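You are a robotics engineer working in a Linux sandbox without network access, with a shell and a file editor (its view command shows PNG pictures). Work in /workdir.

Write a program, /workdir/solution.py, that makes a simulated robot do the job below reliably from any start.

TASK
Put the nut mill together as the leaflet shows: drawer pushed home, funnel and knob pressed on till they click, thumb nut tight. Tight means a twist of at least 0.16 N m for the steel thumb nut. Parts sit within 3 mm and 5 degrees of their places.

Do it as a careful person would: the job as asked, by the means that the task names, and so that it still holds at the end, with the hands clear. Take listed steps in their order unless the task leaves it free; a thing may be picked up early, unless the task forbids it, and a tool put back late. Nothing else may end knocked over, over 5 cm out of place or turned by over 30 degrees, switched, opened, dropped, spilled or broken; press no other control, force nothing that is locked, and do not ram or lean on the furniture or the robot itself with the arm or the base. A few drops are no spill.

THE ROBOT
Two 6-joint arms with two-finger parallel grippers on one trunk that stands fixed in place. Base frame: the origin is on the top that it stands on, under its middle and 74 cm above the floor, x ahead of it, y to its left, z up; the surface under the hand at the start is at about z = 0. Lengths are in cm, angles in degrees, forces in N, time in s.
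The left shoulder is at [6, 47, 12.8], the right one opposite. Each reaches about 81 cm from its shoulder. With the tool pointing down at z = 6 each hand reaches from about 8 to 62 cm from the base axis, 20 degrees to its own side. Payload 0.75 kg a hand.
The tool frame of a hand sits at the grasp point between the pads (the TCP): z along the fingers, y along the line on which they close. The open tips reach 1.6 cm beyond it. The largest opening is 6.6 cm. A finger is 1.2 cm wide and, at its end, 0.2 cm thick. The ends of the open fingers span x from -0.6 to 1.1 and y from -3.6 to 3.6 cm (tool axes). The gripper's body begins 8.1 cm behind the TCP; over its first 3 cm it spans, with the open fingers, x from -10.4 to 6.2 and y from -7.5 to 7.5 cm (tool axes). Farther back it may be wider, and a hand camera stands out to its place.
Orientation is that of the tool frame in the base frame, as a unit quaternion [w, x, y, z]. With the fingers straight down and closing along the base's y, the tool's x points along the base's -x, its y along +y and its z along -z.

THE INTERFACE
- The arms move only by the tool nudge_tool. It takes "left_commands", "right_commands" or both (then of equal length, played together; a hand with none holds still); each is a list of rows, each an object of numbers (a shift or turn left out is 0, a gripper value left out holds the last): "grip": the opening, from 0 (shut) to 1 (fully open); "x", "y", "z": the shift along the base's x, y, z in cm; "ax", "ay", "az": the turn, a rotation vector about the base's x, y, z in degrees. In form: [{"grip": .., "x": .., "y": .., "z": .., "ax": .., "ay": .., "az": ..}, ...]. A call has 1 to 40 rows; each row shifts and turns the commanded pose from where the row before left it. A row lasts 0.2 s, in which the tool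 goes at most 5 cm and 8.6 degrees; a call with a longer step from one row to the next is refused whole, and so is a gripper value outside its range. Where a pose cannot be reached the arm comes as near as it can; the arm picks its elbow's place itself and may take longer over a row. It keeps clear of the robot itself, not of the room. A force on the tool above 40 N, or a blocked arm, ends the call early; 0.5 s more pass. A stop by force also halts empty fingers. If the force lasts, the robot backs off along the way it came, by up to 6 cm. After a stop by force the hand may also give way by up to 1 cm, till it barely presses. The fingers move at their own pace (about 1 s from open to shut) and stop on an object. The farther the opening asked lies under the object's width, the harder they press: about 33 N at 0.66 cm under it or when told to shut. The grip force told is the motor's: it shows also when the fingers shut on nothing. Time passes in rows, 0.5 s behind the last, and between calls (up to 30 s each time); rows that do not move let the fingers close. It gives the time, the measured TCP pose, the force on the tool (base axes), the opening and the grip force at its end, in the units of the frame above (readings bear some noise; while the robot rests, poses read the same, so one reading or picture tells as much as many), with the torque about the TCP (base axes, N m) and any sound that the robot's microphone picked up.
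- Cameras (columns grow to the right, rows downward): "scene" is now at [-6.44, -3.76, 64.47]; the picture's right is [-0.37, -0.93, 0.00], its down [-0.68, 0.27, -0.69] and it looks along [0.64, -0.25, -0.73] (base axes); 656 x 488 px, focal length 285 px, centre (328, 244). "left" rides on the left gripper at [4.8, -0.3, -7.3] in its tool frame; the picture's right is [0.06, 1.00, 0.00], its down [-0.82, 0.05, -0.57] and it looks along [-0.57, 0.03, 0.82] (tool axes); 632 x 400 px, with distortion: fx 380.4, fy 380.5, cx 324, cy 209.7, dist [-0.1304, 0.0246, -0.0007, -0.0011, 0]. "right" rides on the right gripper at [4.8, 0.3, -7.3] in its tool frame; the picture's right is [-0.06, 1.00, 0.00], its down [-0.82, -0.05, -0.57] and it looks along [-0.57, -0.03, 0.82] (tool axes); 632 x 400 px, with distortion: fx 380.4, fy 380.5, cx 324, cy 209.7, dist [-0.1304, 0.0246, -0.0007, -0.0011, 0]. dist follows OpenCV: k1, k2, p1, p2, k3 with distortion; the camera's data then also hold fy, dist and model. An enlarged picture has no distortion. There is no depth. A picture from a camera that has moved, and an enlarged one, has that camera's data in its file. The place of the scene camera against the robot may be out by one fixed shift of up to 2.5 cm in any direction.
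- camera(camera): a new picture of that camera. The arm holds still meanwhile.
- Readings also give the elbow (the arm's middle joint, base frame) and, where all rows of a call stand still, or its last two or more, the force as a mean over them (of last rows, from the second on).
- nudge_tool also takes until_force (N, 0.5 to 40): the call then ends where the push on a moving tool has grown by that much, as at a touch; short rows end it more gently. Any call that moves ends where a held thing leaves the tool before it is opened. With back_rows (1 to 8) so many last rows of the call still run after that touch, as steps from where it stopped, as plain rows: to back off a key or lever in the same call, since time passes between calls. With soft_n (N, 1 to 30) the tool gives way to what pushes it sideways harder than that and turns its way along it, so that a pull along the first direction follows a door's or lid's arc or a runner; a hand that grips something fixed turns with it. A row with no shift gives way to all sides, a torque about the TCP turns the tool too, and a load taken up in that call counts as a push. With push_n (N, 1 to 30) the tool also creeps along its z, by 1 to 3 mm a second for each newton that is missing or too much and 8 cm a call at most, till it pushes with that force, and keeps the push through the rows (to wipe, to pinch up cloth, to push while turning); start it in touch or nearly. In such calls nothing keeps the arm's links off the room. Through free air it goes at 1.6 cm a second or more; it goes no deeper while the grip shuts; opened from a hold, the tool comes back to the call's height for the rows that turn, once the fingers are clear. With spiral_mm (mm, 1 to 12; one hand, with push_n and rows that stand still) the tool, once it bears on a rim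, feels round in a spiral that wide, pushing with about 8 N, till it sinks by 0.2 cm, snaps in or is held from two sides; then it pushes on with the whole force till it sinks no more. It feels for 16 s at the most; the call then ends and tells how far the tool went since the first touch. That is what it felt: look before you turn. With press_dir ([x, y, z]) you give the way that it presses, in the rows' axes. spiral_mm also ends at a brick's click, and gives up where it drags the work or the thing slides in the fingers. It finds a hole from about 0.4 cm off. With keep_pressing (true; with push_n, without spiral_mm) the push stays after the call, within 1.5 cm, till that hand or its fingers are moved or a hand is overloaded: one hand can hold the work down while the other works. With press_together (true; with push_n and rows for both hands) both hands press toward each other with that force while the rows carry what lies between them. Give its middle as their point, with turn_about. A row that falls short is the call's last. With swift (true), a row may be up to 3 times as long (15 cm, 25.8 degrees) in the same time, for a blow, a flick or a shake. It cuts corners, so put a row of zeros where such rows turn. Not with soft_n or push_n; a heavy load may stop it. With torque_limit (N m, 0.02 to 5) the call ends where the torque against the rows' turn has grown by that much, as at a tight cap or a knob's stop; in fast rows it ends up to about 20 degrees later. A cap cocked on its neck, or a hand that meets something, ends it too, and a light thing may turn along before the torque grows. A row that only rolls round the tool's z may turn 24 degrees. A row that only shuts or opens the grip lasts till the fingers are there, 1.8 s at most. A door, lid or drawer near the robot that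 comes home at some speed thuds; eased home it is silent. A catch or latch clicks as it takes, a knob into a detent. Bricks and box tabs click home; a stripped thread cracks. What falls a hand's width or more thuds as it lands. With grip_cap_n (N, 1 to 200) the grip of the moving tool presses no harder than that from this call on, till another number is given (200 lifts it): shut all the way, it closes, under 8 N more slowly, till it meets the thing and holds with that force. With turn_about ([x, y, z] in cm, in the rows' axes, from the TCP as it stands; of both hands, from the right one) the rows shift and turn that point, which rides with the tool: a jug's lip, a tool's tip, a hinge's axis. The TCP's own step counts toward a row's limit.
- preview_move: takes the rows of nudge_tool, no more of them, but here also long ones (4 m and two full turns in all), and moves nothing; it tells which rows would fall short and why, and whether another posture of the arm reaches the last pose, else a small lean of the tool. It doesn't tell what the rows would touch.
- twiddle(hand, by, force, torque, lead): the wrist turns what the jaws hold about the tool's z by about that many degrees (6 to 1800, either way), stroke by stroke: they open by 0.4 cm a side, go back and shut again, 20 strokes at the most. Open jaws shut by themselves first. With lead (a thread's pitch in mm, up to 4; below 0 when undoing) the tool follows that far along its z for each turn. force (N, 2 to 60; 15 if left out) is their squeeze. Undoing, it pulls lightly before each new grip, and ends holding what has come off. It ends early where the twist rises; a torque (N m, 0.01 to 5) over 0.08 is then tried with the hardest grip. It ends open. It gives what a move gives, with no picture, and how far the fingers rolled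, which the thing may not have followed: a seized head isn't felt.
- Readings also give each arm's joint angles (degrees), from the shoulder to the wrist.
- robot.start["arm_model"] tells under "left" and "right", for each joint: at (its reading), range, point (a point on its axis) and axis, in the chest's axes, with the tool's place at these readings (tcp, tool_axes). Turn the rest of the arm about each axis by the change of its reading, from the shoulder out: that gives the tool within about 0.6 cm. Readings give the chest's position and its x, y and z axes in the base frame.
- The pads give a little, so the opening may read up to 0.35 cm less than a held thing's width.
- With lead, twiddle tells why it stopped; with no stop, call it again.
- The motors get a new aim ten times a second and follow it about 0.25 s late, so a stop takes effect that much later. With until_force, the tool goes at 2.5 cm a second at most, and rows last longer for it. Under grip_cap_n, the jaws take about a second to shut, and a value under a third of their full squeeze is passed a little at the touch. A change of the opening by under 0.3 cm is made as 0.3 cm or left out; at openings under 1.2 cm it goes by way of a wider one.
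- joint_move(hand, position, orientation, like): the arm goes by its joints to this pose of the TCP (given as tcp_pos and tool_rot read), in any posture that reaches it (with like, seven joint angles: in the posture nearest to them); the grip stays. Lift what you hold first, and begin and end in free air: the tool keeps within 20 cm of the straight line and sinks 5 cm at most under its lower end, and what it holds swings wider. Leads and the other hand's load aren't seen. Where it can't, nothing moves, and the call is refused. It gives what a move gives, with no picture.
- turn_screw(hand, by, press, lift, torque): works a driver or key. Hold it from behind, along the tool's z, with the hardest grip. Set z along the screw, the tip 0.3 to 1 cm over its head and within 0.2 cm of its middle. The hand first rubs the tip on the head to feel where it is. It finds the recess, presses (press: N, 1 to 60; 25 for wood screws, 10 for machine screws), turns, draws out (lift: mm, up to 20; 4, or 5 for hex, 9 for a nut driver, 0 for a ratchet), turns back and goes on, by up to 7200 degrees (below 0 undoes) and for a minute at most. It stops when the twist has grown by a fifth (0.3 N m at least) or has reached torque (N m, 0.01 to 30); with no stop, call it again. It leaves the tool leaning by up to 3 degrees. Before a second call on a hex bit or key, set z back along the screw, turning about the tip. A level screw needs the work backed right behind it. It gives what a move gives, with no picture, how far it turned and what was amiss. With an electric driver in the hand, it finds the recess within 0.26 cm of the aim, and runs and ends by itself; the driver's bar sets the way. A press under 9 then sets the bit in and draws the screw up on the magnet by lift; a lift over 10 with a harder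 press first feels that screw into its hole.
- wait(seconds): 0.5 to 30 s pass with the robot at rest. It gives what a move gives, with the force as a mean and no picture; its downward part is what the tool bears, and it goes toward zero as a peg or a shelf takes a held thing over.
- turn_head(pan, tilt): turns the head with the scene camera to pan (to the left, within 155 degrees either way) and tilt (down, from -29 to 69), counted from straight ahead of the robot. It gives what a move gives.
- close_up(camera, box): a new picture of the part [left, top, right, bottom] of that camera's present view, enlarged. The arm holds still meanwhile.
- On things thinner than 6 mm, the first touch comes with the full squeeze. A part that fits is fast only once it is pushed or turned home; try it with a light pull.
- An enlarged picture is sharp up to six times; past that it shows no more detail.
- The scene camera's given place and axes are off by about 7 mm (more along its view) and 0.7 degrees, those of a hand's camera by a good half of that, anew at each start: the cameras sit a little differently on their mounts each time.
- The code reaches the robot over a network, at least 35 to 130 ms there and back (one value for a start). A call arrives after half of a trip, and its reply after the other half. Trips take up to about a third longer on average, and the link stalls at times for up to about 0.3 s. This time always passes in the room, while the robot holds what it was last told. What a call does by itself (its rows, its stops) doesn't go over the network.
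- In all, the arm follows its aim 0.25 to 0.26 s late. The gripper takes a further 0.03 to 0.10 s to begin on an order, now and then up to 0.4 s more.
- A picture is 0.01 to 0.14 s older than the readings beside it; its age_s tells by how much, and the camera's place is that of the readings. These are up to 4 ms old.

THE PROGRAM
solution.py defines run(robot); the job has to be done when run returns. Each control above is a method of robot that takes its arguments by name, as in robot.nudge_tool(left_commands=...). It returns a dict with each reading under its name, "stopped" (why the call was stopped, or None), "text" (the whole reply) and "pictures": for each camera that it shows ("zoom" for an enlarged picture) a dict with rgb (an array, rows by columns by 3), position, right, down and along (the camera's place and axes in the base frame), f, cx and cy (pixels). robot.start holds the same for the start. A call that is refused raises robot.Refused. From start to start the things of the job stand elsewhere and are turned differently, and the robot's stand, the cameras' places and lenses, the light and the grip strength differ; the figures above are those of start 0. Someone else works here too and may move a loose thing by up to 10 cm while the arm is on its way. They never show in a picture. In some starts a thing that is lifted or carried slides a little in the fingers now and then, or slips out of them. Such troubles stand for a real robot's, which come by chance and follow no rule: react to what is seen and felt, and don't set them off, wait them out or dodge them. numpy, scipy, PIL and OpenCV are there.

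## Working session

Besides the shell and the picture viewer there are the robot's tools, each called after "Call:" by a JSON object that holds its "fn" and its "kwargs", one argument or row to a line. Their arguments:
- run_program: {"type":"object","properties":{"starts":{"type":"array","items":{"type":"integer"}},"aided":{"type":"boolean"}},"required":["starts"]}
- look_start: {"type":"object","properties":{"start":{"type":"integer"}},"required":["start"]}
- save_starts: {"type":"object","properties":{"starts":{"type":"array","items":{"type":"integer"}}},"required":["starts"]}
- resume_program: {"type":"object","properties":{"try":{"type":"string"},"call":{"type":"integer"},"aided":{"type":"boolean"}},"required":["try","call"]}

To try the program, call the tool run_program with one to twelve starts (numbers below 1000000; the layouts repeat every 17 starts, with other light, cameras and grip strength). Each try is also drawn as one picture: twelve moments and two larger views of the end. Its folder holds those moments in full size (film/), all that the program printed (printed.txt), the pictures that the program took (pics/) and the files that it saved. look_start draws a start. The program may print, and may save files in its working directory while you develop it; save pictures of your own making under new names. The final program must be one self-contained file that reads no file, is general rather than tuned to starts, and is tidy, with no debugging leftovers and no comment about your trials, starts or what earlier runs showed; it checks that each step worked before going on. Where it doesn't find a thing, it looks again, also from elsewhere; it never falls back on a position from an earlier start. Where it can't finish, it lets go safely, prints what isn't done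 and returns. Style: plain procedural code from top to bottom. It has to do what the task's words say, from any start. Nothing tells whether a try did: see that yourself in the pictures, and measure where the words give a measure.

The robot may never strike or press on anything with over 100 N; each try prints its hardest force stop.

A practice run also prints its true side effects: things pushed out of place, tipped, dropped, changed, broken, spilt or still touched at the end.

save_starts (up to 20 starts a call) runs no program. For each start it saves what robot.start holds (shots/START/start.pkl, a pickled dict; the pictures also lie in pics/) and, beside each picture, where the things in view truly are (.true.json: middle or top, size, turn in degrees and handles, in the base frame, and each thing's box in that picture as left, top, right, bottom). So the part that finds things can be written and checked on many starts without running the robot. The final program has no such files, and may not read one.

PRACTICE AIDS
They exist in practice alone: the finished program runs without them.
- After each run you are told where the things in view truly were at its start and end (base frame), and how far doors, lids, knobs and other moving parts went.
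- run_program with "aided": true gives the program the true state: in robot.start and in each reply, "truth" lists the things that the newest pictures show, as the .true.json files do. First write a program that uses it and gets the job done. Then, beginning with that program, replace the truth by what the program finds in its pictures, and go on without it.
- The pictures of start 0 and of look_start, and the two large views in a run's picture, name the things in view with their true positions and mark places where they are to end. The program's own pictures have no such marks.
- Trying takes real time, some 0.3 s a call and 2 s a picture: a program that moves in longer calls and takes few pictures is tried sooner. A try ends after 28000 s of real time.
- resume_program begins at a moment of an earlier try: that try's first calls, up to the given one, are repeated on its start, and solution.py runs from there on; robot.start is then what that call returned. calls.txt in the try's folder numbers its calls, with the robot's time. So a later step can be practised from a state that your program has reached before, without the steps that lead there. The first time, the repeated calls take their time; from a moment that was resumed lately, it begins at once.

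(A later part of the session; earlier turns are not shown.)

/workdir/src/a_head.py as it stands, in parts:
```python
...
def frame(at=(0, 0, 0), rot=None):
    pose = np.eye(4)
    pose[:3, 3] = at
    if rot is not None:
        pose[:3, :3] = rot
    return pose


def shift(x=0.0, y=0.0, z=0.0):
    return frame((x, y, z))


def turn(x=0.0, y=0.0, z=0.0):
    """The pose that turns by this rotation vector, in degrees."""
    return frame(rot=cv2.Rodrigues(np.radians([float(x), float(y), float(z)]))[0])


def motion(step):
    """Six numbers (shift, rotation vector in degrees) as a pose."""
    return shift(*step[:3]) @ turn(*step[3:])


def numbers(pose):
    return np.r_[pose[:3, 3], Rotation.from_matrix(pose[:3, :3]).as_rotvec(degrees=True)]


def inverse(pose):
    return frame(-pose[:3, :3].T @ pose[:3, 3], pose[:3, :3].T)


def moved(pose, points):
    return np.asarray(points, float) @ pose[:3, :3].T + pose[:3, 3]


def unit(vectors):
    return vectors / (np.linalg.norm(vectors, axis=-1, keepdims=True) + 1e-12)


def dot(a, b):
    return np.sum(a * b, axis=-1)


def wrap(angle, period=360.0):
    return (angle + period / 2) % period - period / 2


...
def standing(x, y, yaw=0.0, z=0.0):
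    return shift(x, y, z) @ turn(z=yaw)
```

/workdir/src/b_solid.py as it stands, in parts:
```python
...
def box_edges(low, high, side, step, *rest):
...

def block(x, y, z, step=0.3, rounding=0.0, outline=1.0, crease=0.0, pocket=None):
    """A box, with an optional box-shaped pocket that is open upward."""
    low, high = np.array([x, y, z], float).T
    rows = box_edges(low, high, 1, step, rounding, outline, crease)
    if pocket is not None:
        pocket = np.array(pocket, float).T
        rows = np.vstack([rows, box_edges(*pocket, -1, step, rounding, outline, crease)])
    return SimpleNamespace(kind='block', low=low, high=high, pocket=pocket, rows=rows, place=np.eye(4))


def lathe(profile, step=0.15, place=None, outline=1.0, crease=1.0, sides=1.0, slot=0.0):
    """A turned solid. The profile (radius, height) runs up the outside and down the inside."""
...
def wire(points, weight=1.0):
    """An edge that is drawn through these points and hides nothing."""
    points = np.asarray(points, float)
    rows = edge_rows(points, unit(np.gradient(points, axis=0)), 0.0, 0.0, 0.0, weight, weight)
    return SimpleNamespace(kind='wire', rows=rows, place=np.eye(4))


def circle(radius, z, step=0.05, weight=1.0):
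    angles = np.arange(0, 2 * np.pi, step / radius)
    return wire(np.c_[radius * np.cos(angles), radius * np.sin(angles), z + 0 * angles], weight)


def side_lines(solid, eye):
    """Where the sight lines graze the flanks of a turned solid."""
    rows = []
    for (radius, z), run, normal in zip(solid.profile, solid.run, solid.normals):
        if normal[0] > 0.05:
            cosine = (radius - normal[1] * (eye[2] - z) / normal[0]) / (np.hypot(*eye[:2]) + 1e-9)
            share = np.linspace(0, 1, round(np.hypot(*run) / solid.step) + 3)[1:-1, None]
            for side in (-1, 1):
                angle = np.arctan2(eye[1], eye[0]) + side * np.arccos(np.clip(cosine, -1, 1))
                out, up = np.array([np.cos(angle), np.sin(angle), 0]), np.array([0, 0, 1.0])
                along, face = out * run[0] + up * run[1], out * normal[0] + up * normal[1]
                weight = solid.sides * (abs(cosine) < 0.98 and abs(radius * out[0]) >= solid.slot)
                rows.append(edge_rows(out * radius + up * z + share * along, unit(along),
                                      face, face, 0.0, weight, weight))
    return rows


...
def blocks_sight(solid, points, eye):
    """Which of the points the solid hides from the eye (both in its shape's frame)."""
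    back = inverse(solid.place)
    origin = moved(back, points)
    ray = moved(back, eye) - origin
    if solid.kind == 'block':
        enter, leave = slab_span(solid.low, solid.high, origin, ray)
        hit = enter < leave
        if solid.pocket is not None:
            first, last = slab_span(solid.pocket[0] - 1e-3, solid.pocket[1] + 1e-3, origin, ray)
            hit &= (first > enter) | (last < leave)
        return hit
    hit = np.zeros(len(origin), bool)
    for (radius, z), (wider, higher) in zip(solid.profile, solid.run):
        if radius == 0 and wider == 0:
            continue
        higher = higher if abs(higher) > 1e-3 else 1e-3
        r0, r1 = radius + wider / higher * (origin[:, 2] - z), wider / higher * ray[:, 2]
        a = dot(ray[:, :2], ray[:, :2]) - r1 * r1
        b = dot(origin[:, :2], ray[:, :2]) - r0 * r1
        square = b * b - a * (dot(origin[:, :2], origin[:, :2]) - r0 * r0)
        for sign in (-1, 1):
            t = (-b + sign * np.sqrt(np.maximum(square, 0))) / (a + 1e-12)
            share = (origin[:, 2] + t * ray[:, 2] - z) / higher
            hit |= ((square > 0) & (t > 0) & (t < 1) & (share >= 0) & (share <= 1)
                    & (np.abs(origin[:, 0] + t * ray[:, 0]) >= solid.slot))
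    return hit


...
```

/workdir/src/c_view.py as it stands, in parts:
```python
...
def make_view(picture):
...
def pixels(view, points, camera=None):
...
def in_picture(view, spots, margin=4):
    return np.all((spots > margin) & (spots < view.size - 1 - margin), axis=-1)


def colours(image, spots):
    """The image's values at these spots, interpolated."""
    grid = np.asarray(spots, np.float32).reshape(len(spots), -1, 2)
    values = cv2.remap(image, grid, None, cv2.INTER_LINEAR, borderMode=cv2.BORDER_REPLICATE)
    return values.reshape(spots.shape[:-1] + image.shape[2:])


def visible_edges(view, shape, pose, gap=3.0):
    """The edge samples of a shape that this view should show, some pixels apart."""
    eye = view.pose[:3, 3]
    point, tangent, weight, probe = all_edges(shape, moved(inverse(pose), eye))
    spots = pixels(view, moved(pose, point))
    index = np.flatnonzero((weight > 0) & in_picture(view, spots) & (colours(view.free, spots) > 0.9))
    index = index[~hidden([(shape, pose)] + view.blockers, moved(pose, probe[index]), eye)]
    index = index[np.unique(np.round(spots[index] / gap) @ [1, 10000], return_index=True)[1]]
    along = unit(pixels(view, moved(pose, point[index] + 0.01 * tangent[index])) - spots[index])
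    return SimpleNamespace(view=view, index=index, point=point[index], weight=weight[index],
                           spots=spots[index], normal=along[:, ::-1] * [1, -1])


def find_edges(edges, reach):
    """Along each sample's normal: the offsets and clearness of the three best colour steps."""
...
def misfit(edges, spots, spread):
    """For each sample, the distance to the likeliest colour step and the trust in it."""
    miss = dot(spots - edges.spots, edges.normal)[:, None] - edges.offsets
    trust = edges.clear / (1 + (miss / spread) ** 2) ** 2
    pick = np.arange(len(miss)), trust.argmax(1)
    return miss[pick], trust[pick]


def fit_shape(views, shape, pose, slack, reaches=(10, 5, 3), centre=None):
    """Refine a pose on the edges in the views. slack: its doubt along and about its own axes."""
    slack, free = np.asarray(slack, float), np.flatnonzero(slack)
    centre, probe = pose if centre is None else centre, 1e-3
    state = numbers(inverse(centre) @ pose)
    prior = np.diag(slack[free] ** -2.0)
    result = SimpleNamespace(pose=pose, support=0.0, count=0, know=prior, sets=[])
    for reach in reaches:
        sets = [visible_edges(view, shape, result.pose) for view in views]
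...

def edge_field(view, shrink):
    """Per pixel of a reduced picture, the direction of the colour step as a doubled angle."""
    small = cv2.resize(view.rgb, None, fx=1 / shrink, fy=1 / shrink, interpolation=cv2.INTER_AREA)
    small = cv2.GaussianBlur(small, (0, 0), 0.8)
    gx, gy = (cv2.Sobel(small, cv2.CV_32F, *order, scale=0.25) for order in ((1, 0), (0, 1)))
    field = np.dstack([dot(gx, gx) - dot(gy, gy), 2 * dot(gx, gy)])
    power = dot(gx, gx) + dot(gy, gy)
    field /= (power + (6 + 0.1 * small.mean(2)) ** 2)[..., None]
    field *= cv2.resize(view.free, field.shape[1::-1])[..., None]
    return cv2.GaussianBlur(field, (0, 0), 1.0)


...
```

```bash
cd /workdir && python3 - <<'E'
import re
p='src/b_solid.py'; s=open(p).read()
s=s.replace('''def block(x, y, z, step=0.3, rounding=0.0, outline=1.0, crease=0.0, pocket=None):
    """A box, with an optional box-shaped pocket that is open upward."""
    low, high = np.array([x, y, z], float).T
    rows = box_edges(low, high, 1, step, rounding, outline, crease)
    if pocket is not None:
        pocket = np.array(pocket, float).T
        rows = np.vstack([rows, box_edges(*pocket, -1, step, rounding, outline, crease)])
''','''def block(x, y, z, step=0.3, rounding=0.0, outline=1.0, crease=0.0, pocket=None, inner=1.0):
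    """A box, with an optional box-shaped pocket that is open upward."""
    low, high = np.array([x, y, z], float).T
    rows = box_edges(low, high, 1, step, rounding, outline, crease)
    if pocket is not None:
        pocket = np.array(pocket, float).T
        rows = np.vstack([rows, box_edges(*pocket, -1, step, rounding, inner * outline, inner * crease)])
''')
s=s.replace('''def side_lines(solid, eye):''','''def screen(*corners):
    """A triangle that hides what lies behind it and has no edges of its own."""
    return SimpleNamespace(kind='screen', corners=np.array(corners, float), place=np.eye(4))


def side_lines(solid, eye):''')
s=s.replace('''    if solid.kind == 'block':
        enter''','''    if solid.kind == 'screen':
        corner, (one, two) = solid.corners[0], solid.corners[1:] - solid.corners[0]
        basis = np.linalg.inv([one, two, np.cross(one, two)])
        origin, ray = (origin - corner) @ basis, ray @ basis
        t = -origin[:, 2] / (ray[:, 2] + 1e-12)
        u, v = (origin[:, :2] + t[:, None] * ray[:, :2]).T
        return (t > 0) & (t < 1) & (u >= 0) & (v >= 0) & (u + v <= 1)
    if solid.kind == 'block':
        enter''')
s+='''

def surface_points(shape, spacing=0.45):
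    """A thin cloud of points on a shape, for keeping the hands off it."""
    clouds = []
    for solid in shape:
        rows = [solid.rows]
        if solid.kind == 'lathe':
            for angle in range(0, 180, 10):
                rows += side_lines(solid, 1e3 * turn(z=angle)[:3, 0])
        clouds.append(moved(solid.place, np.vstack(rows)[:, :3]))
    cloud = np.vstack(clouds)
    cloud = cloud[np.argsort(-cloud[:, 2])]
    return cloud[np.unique(np.round(cloud / spacing), axis=0, return_index=True)[1]]
'''
open(p,'w').write(s)

p='src/c_view.py'; s=open(p).read()
a=s.index('def fit_shape'); b=s.index('def edge_field')
s=s[:a]+'''def fit_shape(views, shape, pose, slack, reaches=(10, 5, 3), about=None, first=None):
    """Refine an expected pose on the edges in the views, beginning at the pose `first`.

    slack is the doubt along and about the axes of the frame `about` (else the shape's own).
    The result's support is the share of the shape's edges that the pictures bear out.
    """
    slack, free, probe = np.asarray(slack, float), np.flatnonzero(slack), 1e-3
    about = pose if about is None else about
    local = inverse(about) @ pose
    result = SimpleNamespace(pose=pose if first is None else first, support=0.0, count=0)
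    state = numbers(inverse(about) @ result.pose @ inverse(local))
    prior = np.diag(slack[free] ** -2.0)
    for reach in reaches:
        sets = [visible_edges(view, shape, result.pose) for view in views]
        sets = [edges for edges in sets if len(edges.point) > 5]
        if not sets:
            break
        for edges in sets:
            find_edges(edges, reach)
        weight = np.concatenate([edges.weight for edges in sets])
        normal = np.concatenate([edges.normal for edges in sets])
        for spread in np.geomspace(reach / 2, max(reach / 5, 0.8), 4):
            poses = [about @ motion(state + nudge) @ local for nudge in [0, *(probe * np.eye(6)[free])]]
            spots = [[pixels(edges.view, moved(each, edges.point)) for edges in sets] for each in poses]
            miss, trust = np.hstack([misfit(edges, at, spread) for edges, at in zip(sets, spots[0])])
            slope = np.stack([dot(np.vstack(at) - np.vstack(spots[0]), normal) / probe for at in spots[1:]], 1)
            pull = slope.T * trust * weight / (4 * spread ** 2)
            result.know = pull @ slope + prior
            state[free] -= np.linalg.solve(result.know, pull @ miss + prior @ state[free])
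        result.pose, result.count = about @ motion(state) @ local, len(weight)
        result.support = np.sum(weight * (np.abs(miss) < 1.5) * (trust > 0.02)) / weight.sum()
    return result


'''+s[b:]
s=s.replace('''    index = np.flatnonzero((weight > 0) & in_picture(view, spots) & (colours(view.free, spots) > 0.9))
''','''    index = np.flatnonzero((weight > 0) & in_picture(view, spots))
''')
open(p,'w').write(s)
E
cat > src/d_parts.py <<'E'


# ---------------------------------------------------------------- the mill and its parts
# The mill's frame lies on the table under the shaft, with x toward the mill's back.

SHAFT_TOP = 18.5
SHAFT = [lathe([(0, 7.47), (0.4, 7.47), (0.4, 18.28), (0.29, SHAFT_TOP), (0, SHAFT_TOP)], step=0.06)]
COLLAR = [lathe([(3.295, 7.47), (3.295, 9.43), (2.91, 9.43), (2.91, 7.47)], step=0.1, slot=0.7, crease=0.3)]
MILL = [block((-14.8, 6.98), (-7.5, 7.5), (0, 1.36), rounding=0.27),
        block((-5.81, 5.81), (-6.01, 6.01), (6.02, 7.47), rounding=0.18,
              pocket=((-2, 2), (-2, 2), (6.3, 7.47)), inner=0),
        block((-5.45, 5.49), (4.64, 5.59), (1.36, 6.02), rounding=0.1),
        block((-5.45, 5.49), (-5.59, -4.64), (1.36, 6.02), rounding=0.1),
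        block((4.7, 5.49), (-4.64, 4.64), (1.36, 6.02), outline=0)] + COLLAR + SHAFT
MILL_POINTS = surface_points(MILL)

SHAPES = {
    'drawer': [block((-0.73, 0), (-5.4, 5.4), (0, 4.5), step=0.15, rounding=0.15, crease=0.3),
               block((0, 10.11), (-4.48, 4.48), (0, 4.32), step=0.15, rounding=0.1, crease=0.3,
                     pocket=((0.575, 9.6), (-3.97, 3.97), (0.5, 4.32))),
               lathe([(0, 0.73), (0.52, 0.73), (0.52, 1.85), (0.97, 1.85), (0.97, 2.74), (0.87, 2.84), (0, 2.84)],
                     step=0.08, place=shift(z=2.5) @ turn(y=-90))],
    'bush': [lathe([(0.457, 0), (0.755, 0), (0.805, 0.05), (0.805, 0.95), (0.755, 1), (0.457, 1)], step=0.04)],
    'ring': [lathe([(1.89, 0), (2.82, 0), (2.82, 3), (2.44, 3)], step=0.08),
             block((2.7, 3.26), (-0.42, 0.42), (0.38, 2.01), step=0.08, crease=1),
             block((-3.26, -2.7), (-0.42, 0.42), (0.38, 2.01), step=0.08, crease=1)],
    'cone': [lathe([(0, 0), (1.73, 0), (1.11, 2.83), (1.11, 7.24), (0, 7.24)], step=0.08, sides=0.5),
             block((-0.69, 0.69), (-0.69, 0.69), (7.24, 8.66), step=0.06, rounding=0.06, crease=0.5),
             circle(0.47, 8.66)],
    'funnel': [lathe([(3.4, 0), (3.82, 0), (3.82, 3.4), (5.82, 6.43), (5.55, 6.43), (3.45, 3.35),
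                      (2.37, 3.35), (2.37, 3.1), (3.4, 3.1)], step=0.12)],
    'crank': [block((-1.48, 1.48), (-1.48, 1.48), (0, 1.39), step=0.08, rounding=0.06, crease=0.5,
                    pocket=((-0.77, 0.77), (-0.77, 0.77), (0, 1.39))),
              block((1.48, 9.6), (-0.88, 0.88), (0, 0.99), step=0.1, rounding=0.08, crease=0.3),
              lathe([(0, 0.99), (0.38, 0.99), (0.38, 2.09), (0.28, 2.24), (0, 2.24)], step=0.05, place=shift(8.53))],
    'washer': [lathe([(0.453, 0), (1.25, 0), (1.3, 0.05), (1.3, 0.75), (1.25, 0.8), (0.453, 0.8)], step=0.04)],
    'nut': [lathe([(0.433, 0), (1, 0), (1, 0.4), (1.47, 0.4), (1.47, 1.6), (0.433, 1.6)], step=0.04)],
    'knob': [lathe([(0, 0), (0.88, 0), (0.88, 0.85), (1.25, 1.5), (1.35, 2.13), (1.25, 2.73), (0.85, 3.1), (0, 3.1)],
                   step=0.05, crease=0)]}
POINTS = {name: surface_points(shape) for name, shape in SHAPES.items()}

# Per part, in the leaflet's order: its place on the mill, the turn after which it looks the same
# (0 if it is round), and the height above its place at which it first meets what it goes on.
CRANK_SEAT = shift(z=14.64) @ turn(z=-90)
SEATS = {'drawer': shift(-5.45, 0, 1.36), 'bush': shift(z=6.4), 'ring': shift(z=7.47) @ turn(z=90),
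         'cone': shift(z=7.4), 'funnel': shift(z=7.47), 'crank': CRANK_SEAT, 'washer': shift(z=16.05),
         'nut': shift(z=16.85), 'knob': CRANK_SEAT @ shift(8.53, 0, 0.99)}
PERIOD = {'drawer': 360, 'bush': 0, 'ring': 180, 'cone': 90, 'funnel': 0, 'crank': 360,
          'washer': 0, 'nut': 0, 'knob': 0}
ENTRY = {name: SHAFT_TOP - seat[2, 3] for name, seat in SEATS.items()} | {'drawer': 0.0, 'knob': 1.25}


# ---------------------------------------------------------------- the gripper and its grasps

FULL_OPENING = 6.6
TIP = 1.45
PAD_MIDDLE = 0.28


def finger_edges(width):
    """The straight outlines that the fingers show to their own camera."""
    lines = [((0.59, 0, 1.37), (-0.06, 0, 1.37), 12), ((-0.16, 0.005, 1.24), (-2.06, 0.537, -3.95), 60),
             ((0.9, 0.205, 1.27), (1.45, 1.484, -1.55), 50)]
    return [wire((np.linspace(a, b, count) + [0, width / 2, 0]) * [1, side, 1])
            for a, b, count in lines for side in (-1, 1)]


def finger_screens(width):
    """What the fingers hide from their own camera."""
    near, outer, far = (0.78, -0.03, 1.48), (0.98, 0.2, 1.48), (-0.3, -0.03, 1.48)
    notch, bump, root = (2.2, 0.42, -4.35), (2.8, 0.48, -4.95), (2.6, 0.5, -6.8)
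    heel, flank, beside = (-3.0, 0.7, -6.8), (2.1, 2.9, -4.35), (2.8, 5, -4.95)
    corners = [(near, far, heel), (near, heel, notch), (notch, heel, root), (notch, root, bump),
               (near, outer, flank), (near, flank, notch), (bump, beside, root), (beside, (2.6, 5, -6.8), root)]
    return [screen(*(np.add(each, [0, width / 2, 0]) * [1, side, 1])) for each in corners for side in (-1, 1)]


def hand_hulls(width):
    """Tapered boxes that enclose the hand: x0, x1, y0, y1, z at the back and at the front."""
    half = width / 2
    hulls = [[(-3, 3, -7.6, 7.6, -12), (-3, 3, -7.6, 7.6, -8.1)],
             [(-10.6, -3, -1.8, 1.8, -14), (-10.6, -3, -1.8, 1.8, -8.1)],
             [(2, 9.5, -2.6, 2.6, -15), (2, 7.5, -2.4, 2.4, -6.2)],
             [(-4, 4, -4, 4, -24), (-4, 4, -4, 4, -12)]]
    for (back, front) in [((-1.8, 1.6, 0.45, 2.3, -3.2), (-0.25, 0.9, 0, 0.2, 1.55)),
                          ((-2.8, 3.0, 0.6, 4.1, -8.1), (-1.8, 2.6, 0.45, 2.4, -3.2))]:
        hulls.append([(x0, x1, half + y0, half + y1, z) for x0, x1, y0, y1, z in (back, front)])
        hulls.append([(x0, x1, -half - y1, -half - y0, z) for x0, x1, y0, y1, z in (back, front)])
    return np.array(hulls, float)


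def pinch(point, width, depth, yaw, tilt=0.0, roll=0.0, spare=1.6, pad=PAD_MIDDLE, cost=0.0):
    """A grasp: the tool's pose in the part's frame, with the tips `depth` past the point."""
    pose = turn(z=yaw) @ shift(*point) @ turn(x=roll) @ turn(y=180 + tilt) @ shift(-pad, 0, depth - TIP)
    return SimpleNamespace(pose=pose, width=width, opening=min(width + spare, FULL_OPENING),
                           cost=cost + abs(tilt) / 15)


def flipped(grasp):
    """The same hold with the hand turned half way round."""
    half_turn = shift(PAD_MIDDLE) @ turn(z=180) @ shift(-PAD_MIDDLE)
    return SimpleNamespace(**{**vars(grasp), 'pose': grasp.pose @ half_turn})


def grasps(name, fitting):
    """The holds in which a part can be fitted, or the wider choice for just carrying it."""
    round_about = range(0, 360, 15)
    tilts = (0,) if fitting else (0, -15, 15, -30, 30, -45, 45)
    if name == 'drawer':
        holds = [pinch((side, 0.08, 3.4), 1.3, 1.0, -90, tilt) for side in (-2.3, 2.3) for tilt in tilts]
        if not fitting:
            holds += [pinch((5, side, 3.4), 0.5, 1.0, 0, tilt, cost=1) for side in (-4.22, 4.22) for tilt in tilts]
            holds += [pinch((0, 9.85, 3.4), 0.5, 1.0, -90, tilt, cost=2) for tilt in tilts]
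        return holds + [flipped(hold) for hold in holds]
    if name == 'funnel':
        holds = [pinch((0, 5.15, 5.62), 0.25, 0.9, yaw, tilt, roll=-34) for yaw in round_about for tilt in tilts]
        return holds + [flipped(hold) for hold in holds]
    if name == 'crank':
        holds = [pinch((0, 0, 0.8), 2.96, 0.55 - abs(tilt) / 150, 0, tilt) for tilt in tilts]
        if not fitting:
            holds += [pinch((3.2, 0, 0.65), 1.76, 0.4 - abs(tilt) / 150, 0, tilt) for tilt in tilts]
        return holds + [flipped(hold) for hold in holds]
    if name == 'cone':
        return [pinch((0, 0, 6.0), 2.22, 0.8, yaw, tilt) for yaw in round_about for tilt in {*tilts, -15, 15}]
    height, width, depth = {'bush': (0.6, 1.61, 0.35), 'ring': (2.5, 5.64, 0.35), 'washer': (0.55, 2.6, 0.33),
                            'nut': (1.0, 2.94, 0.7), 'knob': (2.13, 2.7, 0.6)}[name]
    pad = 0.0 if fitting and name == 'nut' else PAD_MIDDLE
    return [pinch((0, 0, height), width, depth - abs(tilt) / 150, yaw, tilt, pad=pad)
            for yaw in round_about for tilt in tilts]
E
cat > src/e_arm.py <<'E'


# ---------------------------------------------------------------- the arms
# Angles are waist, shoulder, elbow, forearm roll, wrist pitch and wrist roll. The motors' readings
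# are off by arm.offsets, which is measured on the mill; all poses here are the true ones.

UPPER_ARM, ELBOW_OFFSET, FOREARM, HAND = 30.0, 5.955, 30.0, 19.97
JOINT_LOW = np.array([-120, -98, 27, -100, 15, -166])
JOINT_HIGH = np.array([120, 66, 172, 100, 121, 166])
JOINT_PLAY = np.array([0.12, 0.5, 0.2, 0.12, 0.18, 0.12])
HAND_LIMIT, ELBOW_LIMIT = 57.5, 52.0


class Trouble(Exception):
    """A step did not go as it should."""


def pose_of(reply, hand):
    w, x, y, z = reply[hand + '_tool_rot']
    return frame(reply[hand + '_tcp_pos'], Rotation.from_quat([x, y, z, w]).as_matrix())


def make_arm(job, hand):
    start = job.robot.start
    mount = inverse(pose_of(start, hand)) @ make_view(start['pictures'][hand]).pose
    return SimpleNamespace(job=job, hand=hand, side=1 if hand == 'left' else -1, base=np.eye(4),
                           shoulder=np.array([6, 47 if hand == 'left' else -47, 12.82]),
                           offsets=np.zeros(6), play=np.zeros(6), given_mount=mount, mount=mount,
                           sightings=[], finger_fit=None, held=None, grip=None)


def links(arm, angles):
    """The frames of the forearm (at the elbow) and of the tool, by the motors' reckoning."""
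    waist, shoulder, elbow, twist, pitch, roll = angles
    forearm = shift(*arm.shoulder) @ turn(z=waist) @ turn(y=shoulder) @ shift(ELBOW_OFFSET, 0, UPPER_ARM) @ turn(y=elbow)
    return forearm, forearm @ shift(z=FOREARM) @ turn(z=twist) @ turn(y=pitch) @ turn(z=roll) @ shift(z=HAND)


def link_angles(arm, pose):
    """The joint angles for a tool pose, with the arm stretched toward it if it is too far."""
    x, y, z = pose[:3, 3] - HAND * pose[:3, 2] - arm.shoulder
    out, upper = np.hypot(x, y), np.hypot(UPPER_ARM, ELBOW_OFFSET)
    span = min(np.hypot(out, z), upper + FOREARM - 0.1)
    rise = np.arctan2(out, z) - np.arccos((upper ** 2 + span ** 2 - FOREARM ** 2) / (2 * upper * span))
    bend = np.pi - np.arccos((upper ** 2 + FOREARM ** 2 - span ** 2) / (2 * upper * FOREARM))
    waist, crook = np.degrees(np.arctan2(y, x)), np.arctan2(ELBOW_OFFSET, UPPER_ARM)
    wrist = (turn(z=waist) @ turn(y=np.degrees(rise + bend)))[:3, :3].T @ pose[:3, :3]
    return np.r_[waist, np.degrees([rise - crook, bend + crook, np.arctan2(wrist[1, 2], wrist[0, 2]),
                                    np.arccos(np.clip(wrist[2, 2], -1, 1)), np.arctan2(wrist[2, 1], -wrist[2, 0])])]


def angles_for(arm, pose):
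    return link_angles(arm, inverse(arm.base) @ pose) - arm.offsets


def pose_at(arm, angles):
    return arm.base @ links(arm, angles + arm.offsets)[1]


def angles_now(arm):
    return link_angles(arm, pose_of(arm.job.reply, arm.hand))


def tool(arm):
    return pose_at(arm, angles_now(arm))


def opening(arm):
    return arm.job.reply[arm.hand + '_gripper_width']


def in_range(arm, angles):
    return (np.all((JOINT_LOW <= angles) & (angles <= JOINT_HIGH))
            and abs(links(arm, angles)[0][1, 3]) < ELBOW_LIMIT)


def play_rows(arm, path, width=None, may_stop=False, **options):
    """Move on from where the arm is through these joint angles, one row each."""
    before = angles_now(arm)
    poses = [links(arm, angles)[1] for angles in [before, *path]]
    rows = [dict(zip(('x', 'y', 'z', 'ax', 'ay', 'az'),
                     map(float, np.r_[new[:3, 3] - old[:3, 3], numbers(new @ inverse(old))[3:]])))
            for old, new in zip(poses, poses[1:])]
    if width is not None:
        rows[0]['grip'] = float(np.clip(width / FULL_OPENING, 0, 1))
    for first in range(0, len(rows), 40):
        call(arm.job, 'nudge_tool', **{arm.hand + '_commands': rows[first:first + 40]}, **options)
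        if arm.job.reply['stopped']:
            arm.play = np.zeros(6)
            if may_stop:
                return False
            raise Trouble(f"the {arm.hand} arm was stopped: {arm.job.reply['stopped']}")
    arm.play = np.clip(arm.play + path[-1] - angles_now(arm), -JOINT_PLAY, JOINT_PLAY)
    return True


def call(job, control, **arguments):
    """Use a control and keep its readings, and whether it was heard to click."""
    try:
        reply = getattr(job.robot, control)(**arguments)
    except job.robot.Refused as refusal:
        raise Trouble(f'{control} was refused: {refusal}') from None
    job.reply = {**job.reply, **reply}
    job.clicks += 'click' in reply['text'].lower()
    return reply


def set_opening(arm, width, **options):
    call(arm.job, 'nudge_tool', **{arm.hand + '_commands': [{'grip': float(np.clip(width / FULL_OPENING, 0, 1))}]},
         **options)


def between(start, goal, share):
    """The pose part of the way along the straight line."""
    rotation = turn(*share * numbers(goal @ inverse(start))[3:])[:3, :3] @ start[:3, :3]
    return frame(start[:3, 3] + share * (goal[:3, 3] - start[:3, 3]), rotation)


def glide(arm, goal, step=1.5, **options):
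    """Go along the straight line to a pose, `step` a row."""
    start = tool(arm)
    count = 1 + int(max(np.linalg.norm(goal[:3, 3] - start[:3, 3]) / step,
                        np.linalg.norm(numbers(goal @ inverse(start))[3:]) / 5))
    path = [angles_for(arm, between(start, goal, (i + 1) / count)) for i in range(count)]
    return play_rows(arm, path, **options)


def settle(arm, goal, point=(0, 0, TIP), aside=0.05, height=0.1, tries=10):
    """Work against the joints' friction till this point of the tool is where the goal has it."""
    for _ in range(tries):
        now, angles = tool(arm), angles_now(arm)
        miss = moved(goal, point) - moved(now, point)
        sideways, turned = np.hypot(*miss[:2]), np.linalg.norm(numbers(goal @ inverse(now))[3:])
        if abs(miss[2]) < height and turned < 1.0 and sideways < max(aside, 0.2):
            if sideways < aside:
                return True
            wrist = moved(now, (0, 0, -HAND))
            lever = moved(now, point) - wrist
            swing = turn(*np.degrees(np.cross(lever, miss * [1, 1, 0]) / dot(lever, lever)))
            step = angles_for(arm, shift(*wrist) @ swing @ shift(*-wrist) @ now) - angles
        else:
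            step = angles_for(arm, goal) - angles
        step = np.clip(step, -2, 2)
        step += (np.abs(step) > 0.04) * (np.sign(step) * JOINT_PLAY - arm.play) * 0.8
        play_rows(arm, [angles + step])
    return False


# ---------------------------------------------------------------- keeping clear of things

FOREARM_HULL = np.array([[(-3.5, 3.5, -4, 4, 0), (-3.5, 3.5, -4, 4, FOREARM)]], float)


def obstacles(job, without=None):
    clouds = [moved(POINTS[name], pose) if False else moved(pose, POINTS[name])
              for name, pose in job.place.items() if name != without]
    return np.vstack(clouds + [moved(job.mill, MILL_POINTS), job.clutter])


def hull_distance(hulls, points):
    """The least distance from the points to the hulls; below zero if one lies inside."""
    if not len(points):
        return np.inf
    back, front = hulls[:, :1], hulls[:, 1:]
    share = np.clip((points[:, 2] - back[..., 4]) / (front[..., 4] - back[..., 4]), 0, 1)
    x0, x1, y0, y1 = np.moveaxis(back[..., :4] + share[..., None] * (front - back)[..., :4], -1, 0)
    x, y, z = points.T
    gaps = np.stack([np.maximum(x0 - x, x - x1), np.maximum(y0 - y, y - y1),
                     np.maximum(back[..., 4] - z, z - front[..., 4])])
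    return np.min(np.linalg.norm(np.maximum(gaps, 0), axis=0) + np.minimum(gaps.max(0), 0))


def loaded_hulls(arm):
    """The hand's hulls as it is now, with a box round what it holds."""
    hulls = hand_hulls(opening(arm))
    if arm.held is None:
        return hulls
    cloud = moved(arm.grip, POINTS[arm.held])
    (x0, y0, z0), (x1, y1, z1) = cloud.min(0), cloud.max(0)
    return np.concatenate([hulls, [[(x0, x1, y0, y1, z0), (x0, x1, y0, y1, z1)]]])


def clearance(arm, angles, hulls, points, table_bonus=0.0):
    """How far the hand and forearm keep from the points, the table and the side walls."""
    if not in_range(arm, angles):
        return -np.inf
    forearm, pose = (arm.base @ each for each in links(arm, angles + arm.offsets))
    corners = moved(pose, hulls[..., [[0, 2, 4], [0, 3, 4], [1, 2, 4], [1, 3, 4]]].reshape(-1, 3))
    if np.abs(corners[:, 1]).max() > HAND_LIMIT:
        return -np.inf
    local = moved(inverse(pose), points)
    near = (np.abs(local[:, :2]).max(1) < 16) & (local[:, 2] < hulls[..., 4].max() + 4)
    high = points[:, 2] > min(forearm[2, 3], pose[2, 3] - HAND * pose[2, 2]) - 8
    return min(corners[:, 2].min() + table_bonus, hull_distance(hulls, local[near]), 4.0,
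               hull_distance(FOREARM_HULL, moved(inverse(forearm), points[high])))


def raised(arm, angles, height):
    """Joint angles that take the tool up to this height, as nearly as the arm can."""
    pose = pose_at(arm, angles)
    pose = shift(z=max(0.0, height - pose[2, 3])) @ pose
    inward = unit((arm.shoulder - pose[:3, 3]) * [1, 1, 0])
    for _ in range(30):
        if link_angles(arm, pose)[2] > 35:
            break
        pose = shift(*inward) @ pose
    higher = angles_for(arm, pose)
    higher[5] = angles[5] + wrap(higher[5] - angles[5])
    return np.clip(higher, JOINT_LOW, JOINT_HIGH)


def joint_line(arm, start, goal, step=3.2, swing=6.5):
    """Rows from one set of joint angles to another, slow at both ends."""
    poses = [links(arm, each)[1] for each in np.linspace(start, goal, 9)]
    pace = max(max(np.linalg.norm(b[:3, 3] - a[:3, 3]) / step, np.linalg.norm(numbers(inverse(a) @ b)[3:]) / swing)
               for a, b in zip(poses, poses[1:]))
    steps = np.r_[0.4, np.ones(int(8 * pace)), 0.6, 0.25]
    return list(start + np.outer(np.cumsum(steps) / steps.sum(), goal - start))


def plan_path(arm, goal, margin=2.5):
    """A clear path to these joint angles: direct if it can be, else over the top of things."""
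    start, hulls, points = angles_now(arm), loaded_hulls(arm), obstacles(arm.job)
    inside = np.clip(start, JOINT_LOW, JOINT_HIGH)
    needs = [min(margin, clearance(arm, each, hulls, points) - 0.3) for each in (inside, goal)]
    needs[0] = needs[0] if np.isfinite(needs[0]) else 0.0
    routes = [[]]
    for height in (12, 18, 24, 29, 34):
        up, down = raised(arm, inside, height), raised(arm, goal, height)
        routes += [[up], [down], [up, down]]
    routes += [[up, np.r_[up[0], rest_angles(arm)[1:]], np.r_[down[0], rest_angles(arm)[1:]], down]]
    ends = [pose_at(arm, each) for each in (start, goal)]
    for route in routes:
        stops = [start, *route, goal]
        path = [row for a, b in zip(stops, stops[1:]) if np.abs(b - a).max() > 0.01 for row in joint_line(arm, a, b)]
        for angles in path:
            pose = pose_at(arm, angles)
            away = [np.linalg.norm(pose[:3, 3] - end[:3, 3]) + 0.1 * np.linalg.norm(numbers(inverse(end) @ pose)[3:])
                    for end in ends]
            need = min(margin, needs[0] + 0.15 * away[0], needs[1] + 0.15 * away[1])
            if away[0] > 2 and clearance(arm, angles, hulls, points) < need:
                break
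        else:
            return path or [goal]
    raise Trouble(f'the {arm.hand} arm has no clear way')


def travel(arm, goal, **options):
    """Go by a clear path to a pose."""
    play_rows(arm, plan_path(arm, angles_for(arm, goal)), **options)


def rest_angles(arm):
    return np.array([0.0, -18, 88, 0, 108, 0])


def stand_back(arm):
    """Take the arm to its own side, out of the scene camera's sight."""
    if np.abs(angles_now(arm) - rest_angles(arm))[:5].max() > 3:
        play_rows(arm, plan_path(arm, rest_angles(arm)))
E
sed -i 's/moved(POINTS\[name\], pose) if False else moved(pose, POINTS\[name\])/moved(pose, POINTS[name])/' src/e_arm.py
cat > dev/load.py <<'E'
import glob,pickle,time,sys,json
for f in sorted(glob.glob('/workdir/src/*.py')): exec(compile(open(f).read(),f,'exec'))
exec(open('/workdir/dev/vis.py').read().split('\n',2)[2])
E
python3 - <<'E'
exec(open('/workdir/dev/load.py').read())
print({k:len(v) for k,v in POINTS.items()},len(MILL_POINTS))
st=pickle.load(open('/workdir/shots/0/start.pkl','rb'))
job=SimpleNamespace(robot=SimpleNamespace(start=st),reply=st,place={},mill=standing(37.5,-17.8,-4),clutter=np.zeros((0,3)))
for h in ('left','right'):
    a=make_arm(job,h); print(angles_now(a),st[h+'_joint angles'],numbers(a.mount),numbers(pose_at(a,rest_angles(a))), links(a,rest_angles(a))[0][:3,3])
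    t=time.time(); p=plan_path(a,rest_angles(a)); print(len(p),time.time()-t)
E
```

```text
{'drawer': 490, 'bush': 56, 'ring': 392, 'cone': 364, 'funnel': 944, 'crank': 204, 'washer': 84, 'nut': 140, 'knob': 176} 1449
[-54.025  27.726  49.306   0.106 103.886 -53.657] [54.0, 27.7, 0.0, 49.3, 0.0, 104.0, 53.7] [  4.876  -0.308  -7.236 -28.053 -26.346  83.555] [ 31.281  47.     33.495   0.    178.      0.   ] [ 2.393 47.    43.192]
19 0.013736486434936523
[35.771  3.199 84.859  0.028 92.768 35.543] [35.8, 3.3, 0.0, 84.7, 0.0, 92.9, 35.6] [  4.698   0.279  -7.427 -26.769 -28.51   90.196] [ 31.281 -47.     33.495   0.    178.      0.   ] [  2.393 -47.     43.192]
11 0.01111602783203125
```

```bash
cd /workdir && python3 - <<'E'
exec(open('/workdir/dev/load.py').read())
import re
for s in range(6):
    st=pickle.load(open('/workdir/shots/%d/start.pkl'%s,'rb'))
    job=SimpleNamespace(robot=SimpleNamespace(start=st),reply=st)
    a=make_arm(job,'right'); print(numbers(a.mount), angles_now(a)-np.array(st['right_joint angles'])[[0,1,3,4,5,6]])
print(st.keys()); print(st['text'][-900:])
L=pickle.load(open('runs/006_start4/log.pkl','rb'))['log']
M=np.array([numbers(inverse(pose_of(e['r'],'right'))@make_view(e['pic']).pose) for e in L if e['cam']=='right'])
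print(M.mean(0),M.std(0)); print(M[-9:])
st=pickle.load(open('/workdir/shots/4/start.pkl','rb')); print(numbers(inverse(pose_of(st,'right'))@make_view(st['pictures']['right']).pose))
E
cat runs/006_start4/pics/$(ls runs/006_start4/pics | grep right.json | sed -n 3p)
```

```text
[  4.698   0.279  -7.427 -26.769 -28.51   90.196] [-0.029 -0.101  0.159  0.028 -0.132 -0.057]
[  4.693   0.263  -7.405 -26.793 -28.523  90.347] [ 0.037  0.027  0.092  0.019 -0.155 -0.017]
[  4.792   0.339  -7.427 -26.868 -28.638  90.306] [-0.016 -0.001  0.094  0.013 -0.098 -0.058]
[  4.769   0.249  -7.433 -26.814 -28.58   90.2  ] [-0.059 -0.044  0.085  0.06  -0.156 -0.052]
[  4.774   0.2    -7.394 -26.785 -28.622  90.137] [-0.043 -0.005 -0.009 -0.019 -0.052  0.037]
[  4.794   0.22   -7.424 -26.843 -28.565  90.208] [ 0.061 -0.097  0.118 -0.022 -0.187  0.039]
dict_keys(['stopped', 'text', 'time', 'left_tcp_pos', 'left_tool_rot', 'left_wrist_force', 'left_moment', 'left_gripper_width', 'left_grip_force', 'left_joint angles', 'left_elbow', 'right_tcp_pos', 'right_tool_rot', 'right_wrist_force', 'right_moment', 'right_gripper_width', 'right_grip_force', 'right_joint angles', 'right_elbow', 'chest position', 'chest axes', 'head pan, tilt', 'pictures', 'arm_model'])
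time: 0.0
left_tcp_pos: [30.1, 47.01, 31.73]
left_tool_rot: [-0.005, -0.001, 1.0, -0.001]
left_wrist_force: [-0.4, -0.1, -0.3]
left_moment: [0.0, 0.07, 0.03]
left_gripper_width: 6.6
left_grip_force: 0.1
left_joint angles: [-0.1, -19.5, 0.0, 92.8, 0.1, 107.4, -0.1]
left_elbow: [1.61, 47.0, 43.11]
right_tcp_pos: [30.8, -28.28, 32.23]
right_tool_rot: [-0.005, -0.001, 1.0, -0.004]
right_wrist_force: [0.1, -0.4, -0.6]
right_moment: [0.03, 0.01, 0.03]
right_gripper_width: 6.6
right_grip_force: 0.1
right_joint angles: [37.0, -6.1, 0.0, 78.8, 0.0, 108.2, 36.9]
right_elbow: [8.2, -45.41, 43.3]
chest position: [-0.01, -0.02, 12.79]
chest axes: [[1.0, 0.0, 0.0], [0.0, 1.0, 0.0], [0.0, 0.0, 1.0]]
head pan, tilt: [-24.6, 60.9]
[  4.798   0.253  -7.422 -26.841 -28.54   90.146] [0.054 0.049 0.03  0.118 0.123 0.091]
[[  4.833   0.232  -7.399 -26.752 -28.514  90.184]
 [  4.861   0.273  -7.417 -26.644 -28.504  90.092]
 [  4.851   0.233  -7.4   -26.763 -28.52   90.088]
 [  4.85    0.233  -7.39  -26.785 -28.528  90.082]
 [  4.847   0.22   -7.407 -26.771 -28.416  90.106]
 [  4.845   0.22   -7.397 -26.778 -28.418  90.1  ]
 [  4.844   0.227  -7.398 -26.772 -28.438  90.199]
 [  4.837   0.241  -7.402 -26.66  -28.471  90.182]
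 [  4.837   0.241  -7.402 -26.668 -28.472  90.179]]
[  4.774   0.2    -7.394 -26.785 -28.622  90.137]
{"position": [15.58, -20.85, 30.67], "right": [-0.5831, 0.7613, -0.2838], "down": [0.5167, 0.6169, 0.5936], "along": [0.6269, 0.1996, -0.7531], "f": 380.4, "cx": 324.0, "cy": 209.7, "fy": 380.5, "dist": [-0.1304, 0.0246, -0.0007, -0.0011, 0], "model": "radial", "age_s": 0.025}
```

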